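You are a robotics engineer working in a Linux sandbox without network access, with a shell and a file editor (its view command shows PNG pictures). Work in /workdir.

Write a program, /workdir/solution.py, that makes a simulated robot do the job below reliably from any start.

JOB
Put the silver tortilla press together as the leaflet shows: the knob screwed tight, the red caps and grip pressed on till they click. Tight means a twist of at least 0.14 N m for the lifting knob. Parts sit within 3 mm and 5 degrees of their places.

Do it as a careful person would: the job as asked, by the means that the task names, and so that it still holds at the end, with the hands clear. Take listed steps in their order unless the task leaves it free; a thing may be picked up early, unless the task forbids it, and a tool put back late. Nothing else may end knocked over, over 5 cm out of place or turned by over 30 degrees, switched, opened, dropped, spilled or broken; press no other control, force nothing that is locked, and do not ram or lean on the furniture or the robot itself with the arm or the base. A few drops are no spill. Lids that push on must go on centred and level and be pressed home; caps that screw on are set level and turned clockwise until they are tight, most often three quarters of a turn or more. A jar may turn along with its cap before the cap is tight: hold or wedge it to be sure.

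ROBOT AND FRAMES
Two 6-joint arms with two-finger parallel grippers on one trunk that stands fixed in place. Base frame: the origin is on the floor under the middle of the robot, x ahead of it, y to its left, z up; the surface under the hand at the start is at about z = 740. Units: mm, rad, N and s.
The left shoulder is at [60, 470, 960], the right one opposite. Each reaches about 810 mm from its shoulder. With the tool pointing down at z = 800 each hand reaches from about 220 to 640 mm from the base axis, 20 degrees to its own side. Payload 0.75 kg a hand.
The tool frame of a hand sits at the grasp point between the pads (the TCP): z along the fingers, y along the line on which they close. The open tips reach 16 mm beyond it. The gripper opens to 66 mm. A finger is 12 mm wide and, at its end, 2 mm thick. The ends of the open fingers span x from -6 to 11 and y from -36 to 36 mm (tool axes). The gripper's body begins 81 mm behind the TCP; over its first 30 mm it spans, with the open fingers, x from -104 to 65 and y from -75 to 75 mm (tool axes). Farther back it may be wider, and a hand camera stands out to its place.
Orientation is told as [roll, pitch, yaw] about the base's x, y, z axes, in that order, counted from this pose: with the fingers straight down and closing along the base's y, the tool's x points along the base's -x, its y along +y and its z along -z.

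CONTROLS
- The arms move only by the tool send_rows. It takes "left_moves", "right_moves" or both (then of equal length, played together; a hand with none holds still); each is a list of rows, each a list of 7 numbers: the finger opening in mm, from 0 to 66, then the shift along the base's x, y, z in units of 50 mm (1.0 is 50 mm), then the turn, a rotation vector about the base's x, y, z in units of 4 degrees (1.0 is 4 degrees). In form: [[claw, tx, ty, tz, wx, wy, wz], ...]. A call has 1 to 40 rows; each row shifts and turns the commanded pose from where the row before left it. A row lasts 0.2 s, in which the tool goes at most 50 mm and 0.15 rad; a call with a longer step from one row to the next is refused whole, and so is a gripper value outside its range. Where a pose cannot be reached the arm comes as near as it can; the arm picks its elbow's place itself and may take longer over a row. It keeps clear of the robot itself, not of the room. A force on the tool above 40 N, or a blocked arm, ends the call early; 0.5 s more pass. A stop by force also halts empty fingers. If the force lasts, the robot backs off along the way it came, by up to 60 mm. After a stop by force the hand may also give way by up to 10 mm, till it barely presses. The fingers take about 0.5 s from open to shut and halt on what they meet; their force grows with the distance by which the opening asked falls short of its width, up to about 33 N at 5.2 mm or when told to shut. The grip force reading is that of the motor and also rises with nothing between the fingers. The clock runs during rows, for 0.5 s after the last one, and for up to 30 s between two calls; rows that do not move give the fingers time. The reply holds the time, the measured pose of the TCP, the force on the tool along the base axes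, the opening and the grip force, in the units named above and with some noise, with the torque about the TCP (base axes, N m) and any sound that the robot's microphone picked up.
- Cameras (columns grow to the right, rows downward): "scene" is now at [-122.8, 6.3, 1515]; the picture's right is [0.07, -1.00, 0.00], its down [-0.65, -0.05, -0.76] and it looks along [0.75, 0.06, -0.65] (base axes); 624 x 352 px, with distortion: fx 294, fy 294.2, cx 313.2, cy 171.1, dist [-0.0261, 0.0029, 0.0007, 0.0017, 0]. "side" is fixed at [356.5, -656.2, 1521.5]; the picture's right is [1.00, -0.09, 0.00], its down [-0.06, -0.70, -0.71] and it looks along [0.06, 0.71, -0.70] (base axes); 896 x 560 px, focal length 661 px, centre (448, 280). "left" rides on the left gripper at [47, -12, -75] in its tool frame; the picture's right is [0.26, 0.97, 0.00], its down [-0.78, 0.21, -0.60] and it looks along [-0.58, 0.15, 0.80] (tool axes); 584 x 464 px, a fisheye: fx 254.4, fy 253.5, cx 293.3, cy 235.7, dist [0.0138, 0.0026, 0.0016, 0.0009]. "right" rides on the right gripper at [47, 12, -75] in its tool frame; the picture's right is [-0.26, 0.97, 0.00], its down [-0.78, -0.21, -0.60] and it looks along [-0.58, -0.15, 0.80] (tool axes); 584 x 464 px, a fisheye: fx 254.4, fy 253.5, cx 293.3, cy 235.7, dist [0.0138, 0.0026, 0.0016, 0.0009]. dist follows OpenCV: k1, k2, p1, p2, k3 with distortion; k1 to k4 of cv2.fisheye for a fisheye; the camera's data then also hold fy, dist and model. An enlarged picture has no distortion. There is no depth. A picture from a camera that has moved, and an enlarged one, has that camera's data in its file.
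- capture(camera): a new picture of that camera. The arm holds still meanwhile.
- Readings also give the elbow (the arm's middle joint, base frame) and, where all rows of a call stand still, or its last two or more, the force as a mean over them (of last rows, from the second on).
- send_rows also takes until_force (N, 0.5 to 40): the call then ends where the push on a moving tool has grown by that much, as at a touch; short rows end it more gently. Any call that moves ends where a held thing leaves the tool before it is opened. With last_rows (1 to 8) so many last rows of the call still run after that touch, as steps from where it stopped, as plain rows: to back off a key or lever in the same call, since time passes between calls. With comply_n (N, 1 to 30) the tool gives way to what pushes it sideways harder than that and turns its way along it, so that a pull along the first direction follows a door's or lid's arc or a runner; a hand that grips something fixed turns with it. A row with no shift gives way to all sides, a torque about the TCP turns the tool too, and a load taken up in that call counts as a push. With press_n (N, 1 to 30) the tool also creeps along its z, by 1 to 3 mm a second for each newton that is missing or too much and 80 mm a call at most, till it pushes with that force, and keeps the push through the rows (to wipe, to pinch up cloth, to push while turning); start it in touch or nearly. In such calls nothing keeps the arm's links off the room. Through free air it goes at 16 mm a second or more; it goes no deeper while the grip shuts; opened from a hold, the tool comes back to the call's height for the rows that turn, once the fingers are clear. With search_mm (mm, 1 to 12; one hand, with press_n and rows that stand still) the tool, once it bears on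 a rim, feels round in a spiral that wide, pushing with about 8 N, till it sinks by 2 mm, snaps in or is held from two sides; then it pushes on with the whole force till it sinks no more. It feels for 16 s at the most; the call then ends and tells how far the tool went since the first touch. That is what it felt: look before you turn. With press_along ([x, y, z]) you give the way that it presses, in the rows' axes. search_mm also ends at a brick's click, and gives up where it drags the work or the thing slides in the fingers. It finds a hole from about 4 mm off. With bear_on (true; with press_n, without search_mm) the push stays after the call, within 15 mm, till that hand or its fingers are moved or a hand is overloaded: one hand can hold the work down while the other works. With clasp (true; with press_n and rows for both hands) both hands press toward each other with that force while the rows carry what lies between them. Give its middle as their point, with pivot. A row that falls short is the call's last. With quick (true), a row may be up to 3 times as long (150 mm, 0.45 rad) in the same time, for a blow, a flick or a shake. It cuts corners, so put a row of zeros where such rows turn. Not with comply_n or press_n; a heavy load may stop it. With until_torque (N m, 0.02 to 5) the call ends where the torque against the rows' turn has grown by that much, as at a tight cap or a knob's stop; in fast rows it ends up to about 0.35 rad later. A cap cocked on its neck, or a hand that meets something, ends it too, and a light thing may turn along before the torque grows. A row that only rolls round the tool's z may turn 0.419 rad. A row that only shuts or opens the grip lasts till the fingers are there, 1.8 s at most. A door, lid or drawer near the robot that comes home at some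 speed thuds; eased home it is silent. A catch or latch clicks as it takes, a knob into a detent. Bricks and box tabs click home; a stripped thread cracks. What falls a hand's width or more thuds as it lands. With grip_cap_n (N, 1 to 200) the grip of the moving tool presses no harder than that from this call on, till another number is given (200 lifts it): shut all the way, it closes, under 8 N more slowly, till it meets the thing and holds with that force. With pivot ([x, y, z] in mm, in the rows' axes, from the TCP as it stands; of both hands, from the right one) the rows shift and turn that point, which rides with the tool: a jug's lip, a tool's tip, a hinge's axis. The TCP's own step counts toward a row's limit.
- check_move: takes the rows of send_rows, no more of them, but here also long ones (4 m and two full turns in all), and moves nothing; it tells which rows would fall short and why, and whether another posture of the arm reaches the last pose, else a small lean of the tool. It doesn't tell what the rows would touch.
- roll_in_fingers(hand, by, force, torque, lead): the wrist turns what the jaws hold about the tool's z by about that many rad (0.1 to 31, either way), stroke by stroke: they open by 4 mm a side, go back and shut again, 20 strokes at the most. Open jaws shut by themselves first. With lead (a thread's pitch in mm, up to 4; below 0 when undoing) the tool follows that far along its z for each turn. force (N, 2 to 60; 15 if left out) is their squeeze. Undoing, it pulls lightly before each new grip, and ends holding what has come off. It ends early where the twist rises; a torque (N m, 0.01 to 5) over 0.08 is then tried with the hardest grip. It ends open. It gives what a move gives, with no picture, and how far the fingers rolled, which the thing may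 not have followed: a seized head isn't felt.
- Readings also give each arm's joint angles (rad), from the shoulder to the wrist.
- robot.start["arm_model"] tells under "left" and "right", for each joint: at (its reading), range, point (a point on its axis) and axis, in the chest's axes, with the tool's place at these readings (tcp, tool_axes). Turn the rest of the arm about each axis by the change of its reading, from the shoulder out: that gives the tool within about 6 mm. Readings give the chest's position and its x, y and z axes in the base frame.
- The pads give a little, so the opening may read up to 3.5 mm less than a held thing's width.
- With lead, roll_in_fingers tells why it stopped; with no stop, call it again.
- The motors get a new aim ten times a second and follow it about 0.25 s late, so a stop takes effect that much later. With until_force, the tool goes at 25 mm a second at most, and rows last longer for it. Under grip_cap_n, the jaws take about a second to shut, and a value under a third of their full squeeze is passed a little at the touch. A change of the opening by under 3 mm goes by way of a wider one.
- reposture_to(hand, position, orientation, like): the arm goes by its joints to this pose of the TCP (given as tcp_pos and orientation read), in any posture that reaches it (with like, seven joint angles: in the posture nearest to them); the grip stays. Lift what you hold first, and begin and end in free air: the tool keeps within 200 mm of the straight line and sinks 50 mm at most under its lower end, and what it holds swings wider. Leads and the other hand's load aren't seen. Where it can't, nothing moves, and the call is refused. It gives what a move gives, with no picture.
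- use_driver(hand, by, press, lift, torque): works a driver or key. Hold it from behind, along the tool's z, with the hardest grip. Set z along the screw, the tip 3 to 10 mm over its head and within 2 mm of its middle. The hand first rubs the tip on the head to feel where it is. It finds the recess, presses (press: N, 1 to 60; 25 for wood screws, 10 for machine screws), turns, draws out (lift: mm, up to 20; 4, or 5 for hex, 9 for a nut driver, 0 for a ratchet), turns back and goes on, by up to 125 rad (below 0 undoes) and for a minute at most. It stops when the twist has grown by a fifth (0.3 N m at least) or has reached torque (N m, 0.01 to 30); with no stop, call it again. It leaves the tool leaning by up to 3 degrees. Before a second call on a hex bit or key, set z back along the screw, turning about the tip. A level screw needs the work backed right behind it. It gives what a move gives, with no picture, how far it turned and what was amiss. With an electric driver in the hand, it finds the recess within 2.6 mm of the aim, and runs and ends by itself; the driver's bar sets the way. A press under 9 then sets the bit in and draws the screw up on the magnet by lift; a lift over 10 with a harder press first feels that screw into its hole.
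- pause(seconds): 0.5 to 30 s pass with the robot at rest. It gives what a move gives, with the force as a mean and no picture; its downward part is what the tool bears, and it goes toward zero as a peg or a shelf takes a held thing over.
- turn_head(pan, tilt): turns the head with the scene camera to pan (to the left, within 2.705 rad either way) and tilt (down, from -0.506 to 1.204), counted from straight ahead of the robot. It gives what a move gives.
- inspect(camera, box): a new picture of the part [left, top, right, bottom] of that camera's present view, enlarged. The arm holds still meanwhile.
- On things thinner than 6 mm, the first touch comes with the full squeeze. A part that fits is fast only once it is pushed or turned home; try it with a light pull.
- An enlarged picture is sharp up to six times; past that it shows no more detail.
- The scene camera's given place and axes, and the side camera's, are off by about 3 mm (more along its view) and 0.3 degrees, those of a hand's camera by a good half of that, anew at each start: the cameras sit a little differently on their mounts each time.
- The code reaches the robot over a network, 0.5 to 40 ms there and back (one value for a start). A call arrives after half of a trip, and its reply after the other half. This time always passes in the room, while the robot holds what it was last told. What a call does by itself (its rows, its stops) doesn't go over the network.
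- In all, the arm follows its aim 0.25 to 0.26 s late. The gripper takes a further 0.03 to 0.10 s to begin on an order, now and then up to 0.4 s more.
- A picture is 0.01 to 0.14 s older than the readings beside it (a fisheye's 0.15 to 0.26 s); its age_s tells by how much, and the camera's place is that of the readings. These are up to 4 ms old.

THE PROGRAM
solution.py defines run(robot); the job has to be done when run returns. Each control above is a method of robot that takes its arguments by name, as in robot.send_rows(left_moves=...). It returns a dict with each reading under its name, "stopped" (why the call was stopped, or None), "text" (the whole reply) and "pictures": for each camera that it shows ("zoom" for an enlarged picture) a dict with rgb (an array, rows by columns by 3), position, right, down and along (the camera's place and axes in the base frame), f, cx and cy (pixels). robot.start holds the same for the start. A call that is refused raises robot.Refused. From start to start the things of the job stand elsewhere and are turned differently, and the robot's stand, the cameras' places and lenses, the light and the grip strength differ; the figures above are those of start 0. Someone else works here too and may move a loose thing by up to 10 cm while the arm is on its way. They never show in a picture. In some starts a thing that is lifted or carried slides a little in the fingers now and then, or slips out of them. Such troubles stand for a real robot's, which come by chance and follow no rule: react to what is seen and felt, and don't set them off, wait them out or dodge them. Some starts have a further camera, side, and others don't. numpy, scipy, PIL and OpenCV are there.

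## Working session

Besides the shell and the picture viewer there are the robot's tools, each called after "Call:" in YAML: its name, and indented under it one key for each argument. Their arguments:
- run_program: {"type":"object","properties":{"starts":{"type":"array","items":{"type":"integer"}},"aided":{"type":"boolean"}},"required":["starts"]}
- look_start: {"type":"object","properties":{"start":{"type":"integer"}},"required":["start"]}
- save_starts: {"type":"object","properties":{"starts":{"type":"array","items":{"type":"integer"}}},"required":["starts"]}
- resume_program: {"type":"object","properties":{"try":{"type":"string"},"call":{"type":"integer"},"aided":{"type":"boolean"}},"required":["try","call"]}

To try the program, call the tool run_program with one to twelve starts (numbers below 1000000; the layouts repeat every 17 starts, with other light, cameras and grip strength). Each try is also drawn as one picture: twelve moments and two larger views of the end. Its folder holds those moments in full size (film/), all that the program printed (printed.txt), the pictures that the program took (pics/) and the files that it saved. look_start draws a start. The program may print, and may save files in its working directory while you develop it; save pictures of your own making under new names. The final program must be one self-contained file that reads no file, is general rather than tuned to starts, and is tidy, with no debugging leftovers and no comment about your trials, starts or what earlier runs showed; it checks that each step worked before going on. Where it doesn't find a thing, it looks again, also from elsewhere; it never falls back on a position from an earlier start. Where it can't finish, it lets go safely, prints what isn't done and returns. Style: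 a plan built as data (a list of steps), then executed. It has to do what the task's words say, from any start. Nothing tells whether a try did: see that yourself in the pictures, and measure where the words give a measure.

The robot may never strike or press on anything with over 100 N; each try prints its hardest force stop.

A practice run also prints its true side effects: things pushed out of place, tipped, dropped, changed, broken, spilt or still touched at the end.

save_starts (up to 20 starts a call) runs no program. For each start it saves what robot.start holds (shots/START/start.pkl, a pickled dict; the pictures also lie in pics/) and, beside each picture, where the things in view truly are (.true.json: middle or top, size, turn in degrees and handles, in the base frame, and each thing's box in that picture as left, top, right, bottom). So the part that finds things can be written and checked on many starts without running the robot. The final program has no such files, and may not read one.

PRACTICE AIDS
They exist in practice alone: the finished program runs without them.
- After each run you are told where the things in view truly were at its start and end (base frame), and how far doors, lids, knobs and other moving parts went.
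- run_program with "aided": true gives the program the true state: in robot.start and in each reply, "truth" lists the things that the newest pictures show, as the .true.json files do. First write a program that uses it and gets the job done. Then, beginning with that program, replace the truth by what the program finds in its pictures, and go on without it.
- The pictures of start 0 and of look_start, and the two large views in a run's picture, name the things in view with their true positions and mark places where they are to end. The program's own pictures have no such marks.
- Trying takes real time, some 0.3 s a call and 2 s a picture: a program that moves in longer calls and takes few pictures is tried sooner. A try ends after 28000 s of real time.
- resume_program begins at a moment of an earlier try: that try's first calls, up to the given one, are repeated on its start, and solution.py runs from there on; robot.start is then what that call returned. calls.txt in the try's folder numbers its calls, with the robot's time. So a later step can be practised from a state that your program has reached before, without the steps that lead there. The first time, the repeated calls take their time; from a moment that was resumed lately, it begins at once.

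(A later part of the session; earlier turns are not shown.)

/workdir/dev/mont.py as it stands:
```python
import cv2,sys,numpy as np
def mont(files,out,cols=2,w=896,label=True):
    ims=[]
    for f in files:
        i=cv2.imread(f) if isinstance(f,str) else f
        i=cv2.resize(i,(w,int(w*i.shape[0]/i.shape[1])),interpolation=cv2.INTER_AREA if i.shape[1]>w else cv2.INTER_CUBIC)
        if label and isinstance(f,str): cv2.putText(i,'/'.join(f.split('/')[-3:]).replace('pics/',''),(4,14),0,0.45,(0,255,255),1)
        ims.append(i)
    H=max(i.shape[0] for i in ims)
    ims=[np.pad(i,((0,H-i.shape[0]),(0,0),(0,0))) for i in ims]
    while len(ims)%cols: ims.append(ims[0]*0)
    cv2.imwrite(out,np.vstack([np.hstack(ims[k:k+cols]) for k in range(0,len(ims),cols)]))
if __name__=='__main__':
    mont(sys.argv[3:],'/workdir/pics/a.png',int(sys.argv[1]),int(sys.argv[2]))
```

Call:
run_program:
  starts: [67,68,69,70,71,72,73,74,75,76,77,78]

```text
start 67: the program ran to its end; ended at 1539 s after 1098 calls; force stops 0; side effects: none; picture: runs/046_start67/film.png
truly, at the start (base frame, mm): press base middle [622.0, 160.0, 798.0], turned -90.0 degrees; lower press plate middle [718.0, 509.0, 766.0], turned -112.0 degrees; upper press plate middle [638.0, -55.0, 772.0], turned -90.0 degrees; press lever middle [547.0, 426.0, 770.0], turned -180.0 degrees; pivot pin middle [497.0, -190.0, 792.0], turned -90.0 degrees; pivot pin middle [557.0, -190.0, 792.0], turned -90.0 degrees; pin cap middle [400.0, -148.0, 749.0], turned -116.0 degrees; pin cap middle [521.0, -247.0, 749.0], turned 43.0 degrees; lever grip middle [543.0, 276.0, 791.0], turned -161.0 degrees; lifting knob middle [401.0, 60.0, 753.0], turned -176.0 degrees; red salsa jar middle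 [502.0, -335.0, 776.0], turned -100.0 degrees; green salsa jar middle [522.0, -425.0, 776.0], turned -98.0 degrees; blue parts board middle [622.0, 160.0, 768.0], turned -90.0 degrees
truly, at the end (base frame, mm): press base middle [326.0, -40.0, 786.0], turned -87.0 degrees; lower press plate middle [326.0, -40.0, 780.0], turned 93.0 degrees; upper press plate middle [347.0, -37.0, 792.0], turned -87.0 degrees; press lever middle [311.0, -41.0, 820.0], turned -87.0 degrees; pivot pin middle [216.0, -42.0, 819.0], turned 3.0 degrees; pivot pin middle [436.0, -30.0, 783.0], turned 3.0 degrees; pin cap middle [438.0, -67.0, 783.0], turned -174.0 degrees; pin cap middle [218.0, -79.0, 819.0], turned 3.0 degrees; lever grip middle [421.0, -36.0, 820.0], turned 93.0 degrees; lifting knob middle [290.0, 7.0, 797.0], turned 179.0 degrees; brown carton left bottom flap middle [262.0, -615.0, 748.0], turned to 0.0 degrees (shut 90.0, open 0.0); brown carton left wall middle [347.0, -615.0, 748.0], turned to 2.0 degrees (shut 90.0, open 0.0); brown carton front bottom flap middle [258.0, -645.0, 742.0], turned to 0.0 degrees (shut 90.0, open 0.0); green salsa jar middle [522.0, -425.0, 776.0], turned -98.0 degrees; red salsa jar middle [502.0, -335.0, 776.0], turned -100.0 degrees; brown carton middle [347.0, -645.0, 742.0], turned -90.0 degrees
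truly, parts that move: brown carton left bottom flap turns from 90 (shut) to 0 (open) degrees: 0 at the start, 0 to 0 on the way, 0 at the end; brown carton left wall turns from 90 (shut) to 0 (open) degrees: 2 at the start, 2 to 2 on the way, 2 at the end; brown carton front bottom flap turns from 90 (shut) to 0 (open) degrees: 0 at the start, 0 to 0 on the way, 0 at the end; brown carton left top flap turns from 90 (shut) to 0 (open) degrees: 0 at the start, 0 to 0 on the way, 0 at the end; brown carton front top flap turns from 90 (shut) to 0 (open) degrees: 0 at the start, 0 to 0 on the way, 0 at the end
[60] the knob is not where it should be
[262] the left hand fell short (stopped in row 6 (left hand): the held thing left the 
[290] the left hand fell short (stopped in row 6 (left hand): the held thing left the 
[502] the pin is not where it should be
[870] no hand can put the pin in its place
DONE real 2574

start 68: the program ran to its end; ended at 1368 s after 968 calls; force stops 0; side effects: none; picture: runs/046_start68/film.png
truly, at the start (base frame, mm): press base middle [558.0, 137.0, 798.0], turned -74.0 degrees; lower press plate middle [668.0, 466.0, 766.0], turned -115.0 degrees; upper press plate middle [588.0, -105.0, 772.0], turned -90.0 degrees; press lever middle [497.0, 376.0, 770.0], turned -180.0 degrees; pivot pin middle [447.0, -240.0, 792.0], turned -90.0 degrees; pivot pin middle [507.0, -240.0, 792.0], turned -90.0 degrees; pin cap middle [356.0, -176.0, 749.0], turned 55.0 degrees; pin cap middle [457.0, -153.0, 761.0], turned -89.0 degrees; lever grip middle [430.0, 387.0, 791.0], turned -92.0 degrees; lifting knob middle [679.0, -291.0, 753.0], turned 86.0 degrees; red salsa jar middle [452.0, -385.0, 776.0], turned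 -100.0 degrees; green salsa jar middle [472.0, -475.0, 776.0], turned -98.0 degrees; blue parts board middle [572.0, 110.0, 768.0], turned -90.0 degrees
truly, at the end (base frame, mm): press base middle [348.0, -44.0, 793.0], turned -92.0 degrees; lower press plate middle [348.0, -45.0, 786.0], turned 89.0 degrees; upper press plate middle [367.0, -44.0, 800.0], turned -92.0 degrees; press lever middle [330.0, -44.0, 824.0], turned -92.0 degrees; pivot pin middle [235.0, -37.0, 815.0], turned -1.0 degrees; pivot pin middle [457.0, -43.0, 801.0], turned 178.0 degrees; pin cap middle [456.0, -80.0, 801.0], turned 178.0 degrees; pin cap middle [235.0, -74.0, 815.0], turned -1.0 degrees; lever grip middle [439.0, -48.0, 835.0], turned 104.0 degrees; lifting knob middle [313.0, 5.0, 800.0], turned 110.0 degrees; red salsa jar middle [452.0, -385.0, 776.0], turned -100.0 degrees; green salsa jar middle [472.0, -475.0, 776.0], turned -98.0 degrees; brown carton left wall middle [297.0, -665.0, 748.0], turned to 2.0 degrees (shut 90.0, open 0.0); brown carton left bottom flap middle [212.0, -665.0, 748.0], turned to 0.0 degrees (shut 90.0, open 0.0); masa flour box middle [492.0, -580.0, 777.0], turned -7.0 degrees; brown carton left top flap middle [382.0, -665.0, 748.0], turned to 0.0 degrees (shut 90.0, open 0.0)
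truly, parts that move: brown carton left wall turns from 90 (shut) to 0 (open) degrees: 2 at the start, 2 to 2 on the way, 2 at the end; brown carton left bottom flap turns from 90 (shut) to 0 (open) degrees: 0 at the start, 0 to 0 on the way, 0 at the end; brown carton left top flap turns from 90 (shut) to 0 (open) degrees: 0 at the start, 0 to 0 on the way, 0 at the end
[88] the upper plate is not where it should be
DONE real 2279

start 69: the program ran to its end; ended at 1349 s after 968 calls; force stops 0; side effects: none; picture: runs/046_start69/film.png
truly, at the start (base frame, mm): press base middle [572.0, 160.0, 798.0], turned -90.0 degrees; lower press plate middle [640.0, 357.0, 766.0], turned -176.0 degrees; upper press plate middle [588.0, -55.0, 772.0], turned -90.0 degrees; press lever middle [497.0, 426.0, 770.0], turned -180.0 degrees; pivot pin middle [447.0, -190.0, 792.0], turned -90.0 degrees; pivot pin middle [507.0, -190.0, 792.0], turned -90.0 degrees; pin cap middle [385.0, -120.0, 749.0], turned 111.0 degrees; pin cap middle [541.0, -270.0, 749.0], turned -171.0 degrees; lever grip middle [370.0, 168.0, 779.0], turned 34.0 degrees; lifting knob middle [385.0, 42.0, 753.0], turned 104.0 degrees; red salsa jar middle [452.0, -335.0, 776.0], turned -100.0 degrees; green salsa jar middle [472.0, -425.0, 776.0], turned -98.0 degrees; blue parts board middle [572.0, 160.0, 768.0], turned -90.0 degrees; masa flour box middle [492.0, -530.0, 777.0], turned -7.0 degrees
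truly, at the end (base frame, mm): press base middle [356.0, 50.0, 793.0], turned -92.0 degrees; lower press plate middle [355.0, 50.0, 787.0], turned 88.0 degrees; upper press plate middle [375.0, 49.0, 801.0], turned -92.0 degrees; press lever middle [337.0, 50.0, 825.0], turned -92.0 degrees; pivot pin middle [466.0, 49.0, 802.0], turned -2.0 degrees; pivot pin middle [243.0, 58.0, 814.0], turned 178.0 degrees; pin cap middle [242.0, 21.0, 814.0], turned -2.0 degrees; pin cap middle [464.0, 12.0, 802.0], turned 178.0 degrees; lever grip middle [446.0, 45.0, 836.0], turned -88.0 degrees; lifting knob middle [321.0, 98.0, 800.0], turned 63.0 degrees; green salsa jar middle [472.0, -425.0, 776.0], turned -98.0 degrees; brown carton left wall middle [297.0, -615.0, 748.0], turned to 2.0 degrees (shut 90.0, open 0.0); brown carton left bottom flap middle [212.0, -615.0, 748.0], turned to 0.0 degrees (shut 90.0, open 0.0); red salsa jar middle [452.0, -335.0, 776.0], turned -100.0 degrees; brown carton left top flap middle [382.0, -615.0, 748.0], turned to 0.0 degrees (shut 90.0, open 0.0); masa flour box middle [492.0, -530.0, 777.0], turned -7.0 degrees
truly, parts that move: brown carton left wall turns from 90 (shut) to 0 (open) degrees: 2 at the start, 2 to 2 on the way, 2 at the end; brown carton left bottom flap turns from 90 (shut) to 0 (open) degrees: 0 at the start, 0 to 0 on the way, 0 at the end; brown carton left top flap turns from 90 (shut) to 0 (open) degrees: 0 at the start, 0 to 0 on the way, 0 at the end; brown carton front top flap turns from 90 (shut) to 0 (open) degrees: 0 at the start, 0 to 0 on the way, 0 at the end
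[115] the right hand fell short (stopped in row 5 (right hand): the arm was blocked; t
DONE real 2210

start 70: the program ran to its end; ended at 1441 s after 1028 calls; force stops 0; side effects: none; picture: runs/046_start70/film.png
truly, at the start (base frame, mm): press base middle [572.0, 160.0, 798.0], turned -90.0 degrees; lower press plate middle [627.0, 462.0, 766.0], turned -81.0 degrees; upper press plate middle [639.0, -44.0, 772.0], turned -94.0 degrees; press lever middle [497.0, 426.0, 770.0], turned -180.0 degrees; pivot pin middle [447.0, -190.0, 792.0], turned -90.0 degrees; pivot pin middle [507.0, -190.0, 792.0], turned -90.0 degrees; pin cap middle [447.0, -266.0, 749.0], turned -147.0 degrees; pin cap middle [481.0, -24.0, 761.0], turned -50.0 degrees; lever grip middle [624.0, 295.0, 791.0], turned 78.0 degrees; lifting knob middle [347.0, 116.0, 753.0], turned -7.0 degrees; red salsa jar middle [452.0, -335.0, 776.0], turned -100.0 degrees; green salsa jar middle [472.0, -425.0, 776.0], turned -98.0 degrees; blue parts board middle [572.0, 160.0, 768.0], turned -90.0 degrees
truly, at the end (base frame, mm): press base middle [359.0, 12.0, 793.0], turned -94.0 degrees; lower press plate middle [359.0, 10.0, 787.0], turned -93.0 degrees; upper press plate middle [378.0, 11.0, 801.0], turned -94.0 degrees; press lever middle [341.0, 12.0, 825.0], turned -94.0 degrees; pivot pin middle [247.0, 23.0, 814.0], turned 176.0 degrees; pivot pin middle [469.0, 8.0, 802.0], turned 175.0 degrees; pin cap middle [245.0, -14.0, 814.0], turned -4.0 degrees; pin cap middle [466.0, -29.0, 802.0], turned -4.0 degrees; lever grip middle [450.0, 4.0, 836.0], turned -4.0 degrees; lifting knob middle [326.0, 61.0, 800.0], turned -19.0 degrees; green salsa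 jar middle [472.0, -425.0, 776.0], turned -98.0 degrees; brown carton left wall middle [297.0, -615.0, 748.0], turned to 2.0 degrees (shut 90.0, open 0.0); brown carton left bottom flap middle [212.0, -615.0, 748.0], turned to 0.0 degrees (shut 90.0, open 0.0); red salsa jar middle [452.0, -335.0, 776.0], turned -100.0 degrees; masa flour box middle [492.0, -530.0, 777.0], turned -7.0 degrees; brown carton left top flap middle [382.0, -615.0, 748.0], turned to 0.0 degrees (shut 90.0, open 0.0)
truly, parts that move: brown carton left wall turns from 90 (shut) to 0 (open) degrees: 2 at the start, 2 to 2 on the way, 2 at the end; brown carton left bottom flap turns from 90 (shut) to 0 (open) degrees: 0 at the start, 0 to 0 on the way, 0 at the end; brown carton left top flap turns from 90 (shut) to 0 (open) degrees: 0 at the start, 0 to 0 on the way, 0 at the end
[267] the lower plate is not where it should be
[399] the left hand fell short (stopped in row 10 (left hand): the held thing left the
DONE real 2372

start 71: the program ran to its end; ended at 1494 s after 1046 calls; force stops 0; side effects: none; picture: runs/046_start71/film.png
truly, at the start (base frame, mm): press base middle [613.0, 98.0, 798.0], turned 91.0 degrees; lower press plate middle [685.0, 337.0, 766.0], turned -89.0 degrees; upper press plate middle [646.0, -143.0, 772.0], turned -89.0 degrees; press lever middle [550.0, 336.0, 770.0], turned -179.0 degrees; pivot pin middle [507.0, -280.0, 792.0], turned -89.0 degrees; pivot pin middle [567.0, -279.0, 792.0], turned -89.0 degrees; pin cap middle [411.0, -176.0, 749.0], turned 23.0 degrees; pin cap middle [640.0, -340.0, 751.0], turned -16.0 degrees; lever grip middle [433.0, 273.0, 779.0], turned -26.0 degrees; lifting knob middle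 [485.0, -225.0, 765.0], turned -76.0 degrees; blue parts board middle [628.0, 72.0, 768.0], turned -89.0 degrees
truly, at the end (base frame, mm): press base middle [377.0, -43.0, 786.0], turned 84.0 degrees; lower press plate middle [377.0, -44.0, 780.0], turned -97.0 degrees; upper press plate middle [357.0, -41.0, 792.0], turned 83.0 degrees; press lever middle [392.0, -45.0, 820.0], turned 84.0 degrees; pivot pin middle [267.0, -35.0, 783.0], turned 174.0 degrees; pivot pin middle [486.0, -58.0, 819.0], turned 174.0 degrees; pin cap middle [271.0, 2.0, 783.0], turned 174.0 degrees; pin cap middle [490.0, -22.0, 819.0], turned -6.0 degrees; lever grip middle [283.0, -34.0, 820.0], turned 84.0 degrees; lifting knob middle [406.0, -95.0, 797.0], turned -149.0 degrees; red salsa jar middle [502.0, -435.0, 776.0], turned -100.0 degrees; green salsa jar middle [522.0, -525.0, 776.0], turned -98.0 degrees; brown carton left bottom flap middle [262.0, -715.0, 748.0], turned to 0.0 degrees (shut 90.0, open 0.0); brown carton left wall middle [347.0, -715.0, 748.0], turned to 2.0 degrees (shut 90.0, open 0.0); masa flour box middle [542.0, -630.0, 777.0], turned -7.0 degrees; brown carton front bottom flap middle [258.0, -745.0, 742.0], turned to 0.0 degrees (shut 90.0, open 0.0)
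truly, parts that move: brown carton left bottom flap turns from 90 (shut) to 0 (open) degrees: 0 at the start, 0 to 0 on the way, 0 at the end; brown carton left wall turns from 90 (shut) to 0 (open) degrees: 2 at the start, 2 to 2 on the way, 2 at the end; brown carton front bottom flap turns from 90 (shut) to 0 (open) degrees: 0 at the start, 0 to 0 on the way, 0 at the end; brown carton left top flap turns from 90 (shut) to 0 (open) degrees: 0 at the start, 0 to 0 on the way, 0 at the end
[259] the pin is not where it should be
[386] the pin has slid too far in the fingers
[959] no hand can put the grip in its place
[965] no hand can put the grip in its place
DONE real 2470

start 72: the program ran to its end; ended at 1594 s after 1116 calls; force stops 0; side effects: none; picture: runs/046_start72/film.png
truly, at the start (base frame, mm): press base middle [348.0, 203.0, 793.0], turned 160.0 degrees; lower press plate middle [644.0, 455.0, 766.0], turned -107.0 degrees; upper press plate middle [588.0, -105.0, 772.0], turned -90.0 degrees; press lever middle [497.0, 376.0, 770.0], turned -180.0 degrees; pivot pin middle [447.0, -240.0, 792.0], turned -90.0 degrees; pivot pin middle [507.0, -240.0, 792.0], turned -90.0 degrees; pin cap middle [494.0, -322.0, 749.0], turned -168.0 degrees; pin cap middle [459.0, -84.0, 761.0], turned -70.0 degrees; lever grip middle [420.0, 387.0, 791.0], turned -102.0 degrees; lifting knob middle [374.0, -251.0, 753.0], turned 172.0 degrees; red salsa jar middle [452.0, -385.0, 776.0], turned -100.0 degrees; blue parts board middle [572.0, 110.0, 768.0], turned -90.0 degrees
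truly, at the end (base frame, mm): press base middle [416.0, -56.0, 793.0], turned 89.0 degrees; lower press plate middle [418.0, -54.0, 787.0], turned 89.0 degrees; upper press plate middle [394.0, -55.0, 796.0], turned 89.0 degrees; press lever middle [427.0, -55.0, 828.0], turned 89.0 degrees; pivot pin middle [307.0, -57.0, 778.0], turned -1.0 degrees; pivot pin middle [521.0, -62.0, 838.0], turned -1.0 degrees; pin cap middle [522.0, -25.0, 838.0], turned -1.0 degrees; pin cap middle [307.0, -20.0, 778.0], turned -1.0 degrees; lever grip middle [318.0, -53.0, 816.0], turned -97.0 degrees; lifting knob middle [448.0, -103.0, 807.0], turned 175.0 degrees; red salsa jar middle [452.0, -385.0, 776.0], turned -100.0 degrees; green salsa jar middle [472.0, -475.0, 776.0], turned -98.0 degrees; brown carton left wall middle [297.0, -665.0, 748.0], turned to 2.0 degrees (shut 90.0, open 0.0); masa flour box middle [492.0, -580.0, 777.0], turned -7.0 degrees; brown carton left bottom flap middle [212.0, -665.0, 748.0], turned to 0.0 degrees (shut 90.0, open 0.0); brown carton left top flap middle [382.0, -665.0, 748.0], turned to 0.0 degrees (shut 90.0, open 0.0)
truly, parts that move: brown carton left wall turns from 90 (shut) to 0 (open) degrees: 2 at the start, 2 to 2 on the way, 2 at the end; brown carton left bottom flap turns from 90 (shut) to 0 (open) degrees: 0 at the start, 0 to 0 on the way, 0 at the end; brown carton left top flap turns from 90 (shut) to 0 (open) degrees: 0 at the start, 0 to 0 on the way, 0 at the end; brown carton front top flap turns from 90 (shut) to 0 (open) degrees: 0 at the start, 0 to 0 on the way, 0 at the end
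[477] the pin has slid out of its hinge
DONE real 2703

start 73: the program ran to its end; ended at 2617 s after 2087 calls; force stops 0; side effects: tp lever is still touched; tp grip is still touched; picture: runs/046_start73/film.png
truly, at the start (base frame, mm): press base middle [606.0, 156.0, 798.0], turned -91.0 degrees; lower press plate middle [632.0, 375.0, 766.0], turned -90.0 degrees; upper press plate middle [540.0, -110.0, 772.0], turned -84.0 degrees; press lever middle [497.0, 376.0, 770.0], turned 180.0 degrees; pivot pin middle [447.0, -240.0, 792.0], turned -90.0 degrees; pivot pin middle [507.0, -240.0, 792.0], turned -90.0 degrees; pin cap middle [344.0, -131.0, 749.0], turned -165.0 degrees; pin cap middle [494.0, -304.0, 749.0], turned -117.0 degrees; lever grip middle [367.0, 180.0, 752.0], turned -92.0 degrees; lifting knob middle [549.0, -313.0, 753.0], turned -60.0 degrees; blue parts board middle [572.0, 110.0, 768.0], turned -90.0 degrees; red salsa jar middle [452.0, -385.0, 776.0], turned -100.0 degrees
truly, at the end (base frame, mm): press base middle [297.0, -49.0, 786.0], turned -89.0 degrees; lower press plate middle [297.0, -49.0, 780.0], turned -90.0 degrees; upper press plate middle [318.0, -48.0, 792.0], turned -90.0 degrees; press lever middle [282.0, -49.0, 820.0], turned -89.0 degrees; pivot pin middle [407.0, -43.0, 783.0], turned 1.0 degrees; pivot pin middle [187.0, -46.0, 819.0], turned -179.0 degrees; pin cap middle [408.0, -81.0, 783.0], turned 1.0 degrees; pin cap middle [188.0, -83.0, 819.0], turned 1.0 degrees; lever grip middle [433.0, -50.0, 817.0], turned -82.0 degrees; lifting knob middle [262.0, -1.0, 797.0], turned 14.0 degrees; blue parts board middle [572.0, 110.0, 768.0], turned -90.0 degrees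; red salsa jar middle [452.0, -385.0, 776.0], turned -100.0 degrees; press leaflet middle [855.0, 114.0, 873.0], turned -90.0 degrees; green salsa jar middle [472.0, -475.0, 776.0], turned -98.0 degrees
truly, parts that move: brown carton left wall turns from 90 (shut) to 0 (open) degrees: 2 at the start, 2 to 2 on the way, 2 at the end; brown carton left bottom flap turns from 90 (shut) to 0 (open) degrees: 0 at the start, 0 to 0 on the way, 0 at the end; brown carton left top flap turns from 90 (shut) to 0 (open) degrees: 0 at the start, 0 to 0 on the way, 0 at the end; brown carton front top flap turns from 90 (shut) to 0 (open) degrees: 0 at the start, 0 to 0 on the way, 0 at the end
[729] the cap is not where it should be
[826] the grip lies another way round
[981] the grip does not slide home
[1110] the grip has slid too far in the fingers
[1284] the grip does not slide home
[1450] the grip does not slide home
[1561] the grip has slid too far in the fingers
[1674] the grip has slid too far in the fingers
[1851] the grip does not slide home
[2035] the grip does not slide home
gave up at press the grip on the lever

start 74: the program ran to its end; ended at 47 s after 66 calls; force stops 0; side effects: none; picture: runs/046_start74/film.png
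truly, at the start (base frame, mm): press base middle [440.0, 99.0, 793.0], turned 84.0 degrees; lower press plate middle [635.0, 326.0, 766.0], turned -91.0 degrees; upper press plate middle [581.0, -153.0, 772.0], turned -91.0 degrees; press lever middle [500.0, 329.0, 770.0], turned 179.0 degrees; pivot pin middle [438.0, -285.0, 792.0], turned -91.0 degrees; pivot pin middle [498.0, -286.0, 792.0], turned -91.0 degrees; pin cap middle [463.0, -342.0, 749.0], turned 141.0 degrees; pin cap middle [543.0, -365.0, 749.0], turned -88.0 degrees; lever grip middle [451.0, 256.0, 791.0], turned -87.0 degrees; lifting knob middle [402.0, -128.0, 765.0], turned -178.0 degrees; blue parts board middle [570.0, 62.0, 768.0], turned -91.0 degrees; red salsa jar middle [452.0, -435.0, 776.0], turned -100.0 degrees; green salsa jar middle [472.0, -525.0, 776.0], turned -98.0 degrees
truly, at the end (base frame, mm): press base middle [440.0, 99.0, 793.0], turned 84.0 degrees; lower press plate middle [635.0, 326.0, 766.0], turned -91.0 degrees; upper press plate middle [581.0, -153.0, 772.0], turned -91.0 degrees; press lever middle [500.0, 329.0, 770.0], turned 179.0 degrees; pivot pin middle [438.0, -285.0, 792.0], turned -91.0 degrees; pivot pin middle [498.0, -286.0, 792.0], turned -91.0 degrees; pin cap middle [463.0, -342.0, 749.0], turned 141.0 degrees; pin cap middle [543.0, -365.0, 749.0], turned -88.0 degrees; lever grip middle [451.0, 256.0, 791.0], turned -87.0 degrees; lifting knob middle [402.0, -128.0, 765.0], turned -178.0 degrees; red salsa jar middle [452.0, -435.0, 776.0], turned -100.0 degrees; green salsa jar middle [472.0, -525.0, 776.0], turned -98.0 degrees; masa flour box middle [492.0, -630.0, 777.0], turned -7.0 degrees; brown carton left wall middle [297.0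, -715.0, 748.0], turned to 2.0 degrees (shut 90.0, open 0.0); brown carton left bottom flap middle [212.0, -715.0, 748.0], turned to 0.0 degrees (shut 90.0, open 0.0); brown carton left top flap middle [382.0, -715.0, 748.0], turned to 0.0 degrees (shut 90.0, open 0.0)
truly, parts that move: brown carton left wall turns from 90 (shut) to 0 (open) degrees: 2 at the start, 2 to 2 on the way, 2 at the end; brown carton left bottom flap turns from 90 (shut) to 0 (open) degrees: 0 at the start, 0 to 0 on the way, 0 at the end; brown carton left top flap turns from 90 (shut) to 0 (open) degrees: 0 at the start, 0 to 0 on the way, 0 at the end
[12] the parts board is not in sight
[18] the parts board is not in sight
[24] the parts board is not in sight
[30] the parts board is not in sight
[36] the parts board is not in sight
[42] the parts board is not in sight
[48] the parts board is not in sight
[54] the parts board is not in sight
[60] the parts board is not in sight
[66] the parts board is not in sight
FAILED set the base where both hands reach it the parts board is not in sight

start 75: the program ran to its end; ended at 1252 s after 885 calls; force stops 0; side effects: none; picture: runs/046_start75/film.png
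truly, at the start (base frame, mm): press base middle [488.0, 266.0, 798.0], turned -83.0 degrees; lower press plate middle [636.0, 554.0, 766.0], turned -10.0 degrees; upper press plate middle [587.0, 45.0, 772.0], turned -90.0 degrees; press lever middle [497.0, 526.0, 770.0], turned -180.0 degrees; pivot pin middle [447.0, -90.0, 792.0], turned -90.0 degrees; pivot pin middle [507.0, -90.0, 792.0], turned -90.0 degrees; pin cap middle [694.0, 180.0, 761.0], turned 173.0 degrees; pin cap middle [431.0, -174.0, 749.0], turned -136.0 degrees; lever grip middle [722.0, 289.0, 791.0], turned -85.0 degrees; lifting knob middle [379.0, -30.0, 753.0], turned 122.0 degrees; red salsa jar middle [452.0, -235.0, 776.0], turned -100.0 degrees; green salsa jar middle [472.0, -325.0, 776.0], turned -98.0 degrees; blue parts board middle [572.0, 260.0, 768.0], turned -90.0 degrees; masa flour box middle [492.0, -430.0, 777.0], turned -7.0 degrees
truly, at the end (base frame, mm): press base middle [387.0, 77.0, 793.0], turned 91.0 degrees; lower press plate middle [388.0, 76.0, 787.0], turned -89.0 degrees; upper press plate middle [365.0, 76.0, 796.0], turned 91.0 degrees; press lever middle [398.0, 77.0, 828.0], turned 91.0 degrees; pivot pin middle [278.0, 72.0, 779.0], turned -179.0 degrees; pivot pin middle [493.0, 75.0, 838.0], turned -179.0 degrees; pin cap middle [277.0, 109.0, 779.0], turned 1.0 degrees; pin cap middle [492.0, 112.0, 838.0], turned 1.0 degrees; lever grip middle [289.0, 76.0, 816.0], turned 88.0 degrees; lifting knob middle [421.0, 30.0, 807.0], turned 179.0 degrees; brown carton left wall middle [297.0, -515.0, 748.0], turned to 2.0 degrees (shut 90.0, open 0.0); brown carton left bottom flap middle [212.0, -515.0, 748.0], turned to 0.0 degrees (shut 90.0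, open 0.0); brown carton middle [297.0, -545.0, 742.0], turned -90.0 degrees; brown carton front bottom flap middle [208.0, -545.0, 742.0], turned to 0.0 degrees (shut 90.0, open 0.0); brown carton left top flap middle [382.0, -515.0, 748.0], turned to 0.0 degrees (shut 90.0, open 0.0); brown carton front top flap middle [386.0, -545.0, 742.0], turned to 0.0 degrees (shut 90.0, open 0.0)
truly, parts that move: brown carton left wall turns from 90 (shut) to 0 (open) degrees: 2 at the start, 2 to 2 on the way, 2 at the end; brown carton left bottom flap turns from 90 (shut) to 0 (open) degrees: 0 at the start, 0 to 0 on the way, 0 at the end; brown carton front bottom flap turns from 90 (shut) to 0 (open) degrees: 0 at the start, 0 to 0 on the way, 0 at the end; brown carton left top flap turns from 90 (shut) to 0 (open) degrees: 0 at the start, 0 to 0 on the way, 0 at the end; brown carton front top flap turns from 90 (shut) to 0 (open) degrees: 0 at the start, 0 to 0 on the way, 0 at the end
[192] the lower plate is no longer in the fingers
DONE real 2174

start 76: the program ran to its end; ended at 1240 s after 868 calls; force stops 0; side effects: none; picture: runs/046_start76/film.png
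truly, at the start (base frame, mm): press base middle [496.0, 255.0, 798.0], turned 88.0 degrees; lower press plate middle [632.0, 525.0, 766.0], turned -90.0 degrees; upper press plate middle [617.0, 25.0, 772.0], turned 178.0 degrees; press lever middle [497.0, 526.0, 770.0], turned -180.0 degrees; pivot pin middle [447.0, -90.0, 792.0], turned -90.0 degrees; pivot pin middle [507.0, -90.0, 792.0], turned -90.0 degrees; pin cap middle [422.0, -165.0, 749.0], turned -21.0 degrees; pin cap middle [371.0, 20.0, 749.0], turned -36.0 degrees; lever grip middle [367.0, 109.0, 752.0], turned 92.0 degrees; lifting knob middle [654.0, -163.0, 753.0], turned -45.0 degrees; blue parts board middle [572.0, 260.0, 768.0], turned -90.0 degrees; red salsa jar middle [452.0, -235.0, 776.0], turned -100.0 degrees; green salsa jar middle [472.0, -325.0, 776.0], turned -98.0 degrees
truly, at the end (base frame, mm): press base middle [400.0, 70.0, 793.0], turned 90.0 degrees; lower press plate middle [400.0, 69.0, 787.0], turned -91.0 degrees; upper press plate middle [378.0, 72.0, 796.0], turned 91.0 degrees; press lever middle [410.0, 71.0, 828.0], turned 89.0 degrees; pivot pin middle [291.0, 67.0, 778.0], turned 180.0 degrees; pivot pin middle [505.0, 67.0, 838.0], turned -180.0 degrees; pin cap middle [505.0, 104.0, 838.0], turned -180.0 degrees; pin cap middle [291.0, 104.0, 778.0], turned 0.0 degrees; lever grip middle [301.0, 72.0, 816.0], turned 93.0 degrees; lifting knob middle [433.0, 25.0, 807.0], turned -151.0 degrees; brown carton left wall middle [297.0, -515.0, 748.0], turned to 2.0 degrees (shut 90.0, open 0.0); brown carton left bottom flap middle [212.0, -515.0, 748.0], turned to 0.0 degrees (shut 90.0, open 0.0); brown carton middle [297.0, -545.0, 742.0], turned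 -90.0 degrees; brown carton left top flap middle [382.0, -515.0, 748.0], turned to 0.0 degrees (shut 90.0, open 0.0); brown carton front bottom flap middle [208.0, -545.0, 742.0], turned to 0.0 degrees (shut 90.0, open 0.0); brown carton front top flap middle [386.0, -545.0, 742.0], turned to 0.0 degrees (shut 90.0, open 0.0)
truly, parts that move: brown carton left wall turns from 90 (shut) to 0 (open) degrees: 2 at the start, 2 to 2 on the way, 2 at the end; brown carton left bottom flap turns from 90 (shut) to 0 (open) degrees: 0 at the start, 0 to 0 on the way, 0 at the end; brown carton front bottom flap turns from 90 (shut) to 0 (open) degrees: 0 at the start, 0 to 0 on the way, 0 at the end; brown carton left top flap turns from 90 (shut) to 0 (open) degrees: 0 at the start, 0 to 0 on the way, 0 at the end; brown carton front top flap turns from 90 (shut) to 0 (open) degrees: 0 at the start, 0 to 0 on the way, 0 at the end
DONE real 2176

start 77: the program ran to its end; ended at 1409 s after 988 calls; force stops 0; side effects: none; picture: runs/046_start77/film.png
truly, at the start (base frame, mm): press base middle [572.0, 210.0, 798.0], turned -90.0 degrees; lower press plate middle [647.0, 507.0, 766.0], turned 92.0 degrees; upper press plate middle [588.0, -5.0, 772.0], turned -90.0 degrees; press lever middle [497.0, 476.0, 770.0], turned -180.0 degrees; pivot pin middle [447.0, -140.0, 792.0], turned -90.0 degrees; pivot pin middle [507.0, -140.0, 792.0], turned -90.0 degrees; pin cap middle [394.0, -181.0, 749.0], turned 134.0 degrees; pin cap middle [375.0, -33.0, 749.0], turned 74.0 degrees; lever grip middle [366.0, 131.0, 779.0], turned -29.0 degrees; lifting knob middle [339.0, -127.0, 753.0], turned -104.0 degrees; blue parts board middle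 [572.0, 210.0, 768.0], turned -90.0 degrees; red salsa jar middle [452.0, -285.0, 776.0], turned -100.0 degrees; green salsa jar middle [472.0, -375.0, 776.0], turned -98.0 degrees
truly, at the end (base frame, mm): press base middle [360.0, 62.0, 793.0], turned -92.0 degrees; lower press plate middle [361.0, 61.0, 787.0], turned 88.0 degrees; upper press plate middle [379.0, 62.0, 801.0], turned -92.0 degrees; press lever middle [342.0, 62.0, 825.0], turned -92.0 degrees; pivot pin middle [247.0, 69.0, 814.0], turned -2.0 degrees; pivot pin middle [469.0, 63.0, 802.0], turned 178.0 degrees; pin cap middle [247.0, 32.0, 814.0], turned -1.0 degrees; pin cap middle [468.0, 26.0, 802.0], turned 178.0 degrees; lever grip middle [451.0, 59.0, 836.0], turned 84.0 degrees; lifting knob middle [325.0, 111.0, 799.0], turned 70.0 degrees; brown carton left wall middle [297.0, -565.0, 748.0], turned to 2.0 degrees (shut 90.0, open 0.0); brown carton left bottom flap middle [212.0, -565.0, 748.0], turned to 0.0 degrees (shut 90.0, open 0.0); brown carton middle [297.0, -595.0, 742.0], turned -90.0 degrees; brown carton left top flap middle [382.0, -565.0, 748.0], turned to 0.0 degrees (shut 90.0, open 0.0); brown carton front bottom flap middle [208.0, -595.0, 742.0], turned to 0.0 degrees (shut 90.0, open 0.0); green salsa jar middle [472.0, -375.0, 776.0], turned -98.0 degrees
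truly, parts that move: brown carton left wall turns from 90 (shut) to 0 (open) degrees: 2 at the start, 2 to 2 on the way, 2 at the end; brown carton left bottom flap turns from 90 (shut) to 0 (open) degrees: 0 at the start, 0 to 0 on the way, 0 at the end; brown carton left top flap turns from 90 (shut) to 0 (open) degrees: 0 at the start, 0 to 0 on the way, 0 at the end; brown carton front bottom flap turns from 90 (shut) to 0 (open) degrees: 0 at the start, 0 to 0 on the way, 0 at the end; brown carton front top flap turns from 90 (shut) to 0 (open) degrees: 0 at the start, 0 to 0 on the way, 0 at the end
[347] the left hand fell short (stopped in row 6 (left hand): the held thing left the 
DONE real 2250

start 78: the program ran to its end; ended at 1480 s after 1046 calls; force stops 0; side effects: none; picture: runs/046_start78/film.png
truly, at the start (base frame, mm): press base middle [572.0, 160.0, 798.0], turned -90.0 degrees; lower press plate middle [639.0, 491.0, 766.0], turned 83.0 degrees; upper press plate middle [627.0, -112.0, 772.0], turned 2.0 degrees; press lever middle [497.0, 426.0, 770.0], turned 180.0 degrees; pivot pin middle [447.0, -190.0, 792.0], turned -90.0 degrees; pivot pin middle [507.0, -190.0, 792.0], turned -90.0 degrees; pin cap middle [363.0, -85.0, 749.0], turned -49.0 degrees; pin cap middle [581.0, -245.0, 749.0], turned -10.0 degrees; lever grip middle [375.0, 374.0, 779.0], turned -101.0 degrees; lifting knob middle [477.0, 25.0, 765.0], turned 35.0 degrees; blue parts board middle [572.0, 160.0, 768.0], turned -90.0 degrees; red salsa jar middle [452.0, -335.0, 776.0], turned -100.0 degrees; green salsa jar middle [472.0, -425.0, 776.0], turned -98.0 degrees
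truly, at the end (base frame, mm): press base middle [372.0, -44.0, 793.0], turned -90.0 degrees; lower press plate middle [371.0, -45.0, 787.0], turned -91.0 degrees; upper press plate middle [390.0, -42.0, 801.0], turned -90.0 degrees; press lever middle [353.0, -42.0, 825.0], turned -89.0 degrees; pivot pin middle [259.0, -40.0, 814.0], turned 0.0 degrees; pivot pin middle [481.0, -39.0, 802.0], turned 0.0 degrees; pin cap middle [259.0, -77.0, 814.0], turned -180.0 degrees; pin cap middle [481.0, -76.0, 802.0], turned -102.0 degrees; lever grip middle [462.0, -40.0, 836.0], turned 87.0 degrees; lifting knob middle [334.0, 5.0, 799.0], turned 172.0 degrees; green salsa jar middle [472.0, -425.0, 776.0], turned -98.0 degrees; brown carton left wall middle [297.0, -615.0, 748.0], turned to 2.0 degrees (shut 90.0, open 0.0); brown carton left bottom flap middle [212.0, -615.0, 748.0], turned to 0.0 degrees (shut 90.0, open 0.0); red salsa jar middle [452.0, -335.0, 776.0], turned -100.0 degrees; masa flour box middle [492.0, -530.0, 777.0], turned -7.0 degrees; brown carton left top flap middle [382.0, -615.0, 748.0], turned to 0.0 degrees (shut 90.0, open 0.0)
truly, parts that move: brown carton left wall turns from 90 (shut) to 0 (open) degrees: 2 at the start, 2 to 2 on the way, 2 at the end; brown carton left bottom flap turns from 90 (shut) to 0 (open) degrees: 0 at the start, 0 to 0 on the way, 0 at the end; brown carton left top flap turns from 90 (shut) to 0 (open) degrees: 0 at the start, 0 to 0 on the way, 0 at the end
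DONE real 2364
```

```bash
cd /workdir; ls runs/046_start74 runs/046_start74/pics | head -30; python dev/mont.py 2 1300 $(ls runs/046_start74/pics/*scene.png | head -4)
```

```text
runs/046_start74:
calls.pk
calls.txt
film
film.png
log.txt
ov
pics
printed.txt
solution.py
st_4.pkl
tr_12.pk
tr_18.pk
tr_24.pk
tr_30.pk
tr_36.pk
tr_42.pk
tr_48.pk
tr_54.pk
tr_60.pk
tr_66.pk

runs/046_start74/pics:
000_left.json
000_left.png
000_right.json
000_right.png
000_scene.json
000_scene.png
000_side.json
```

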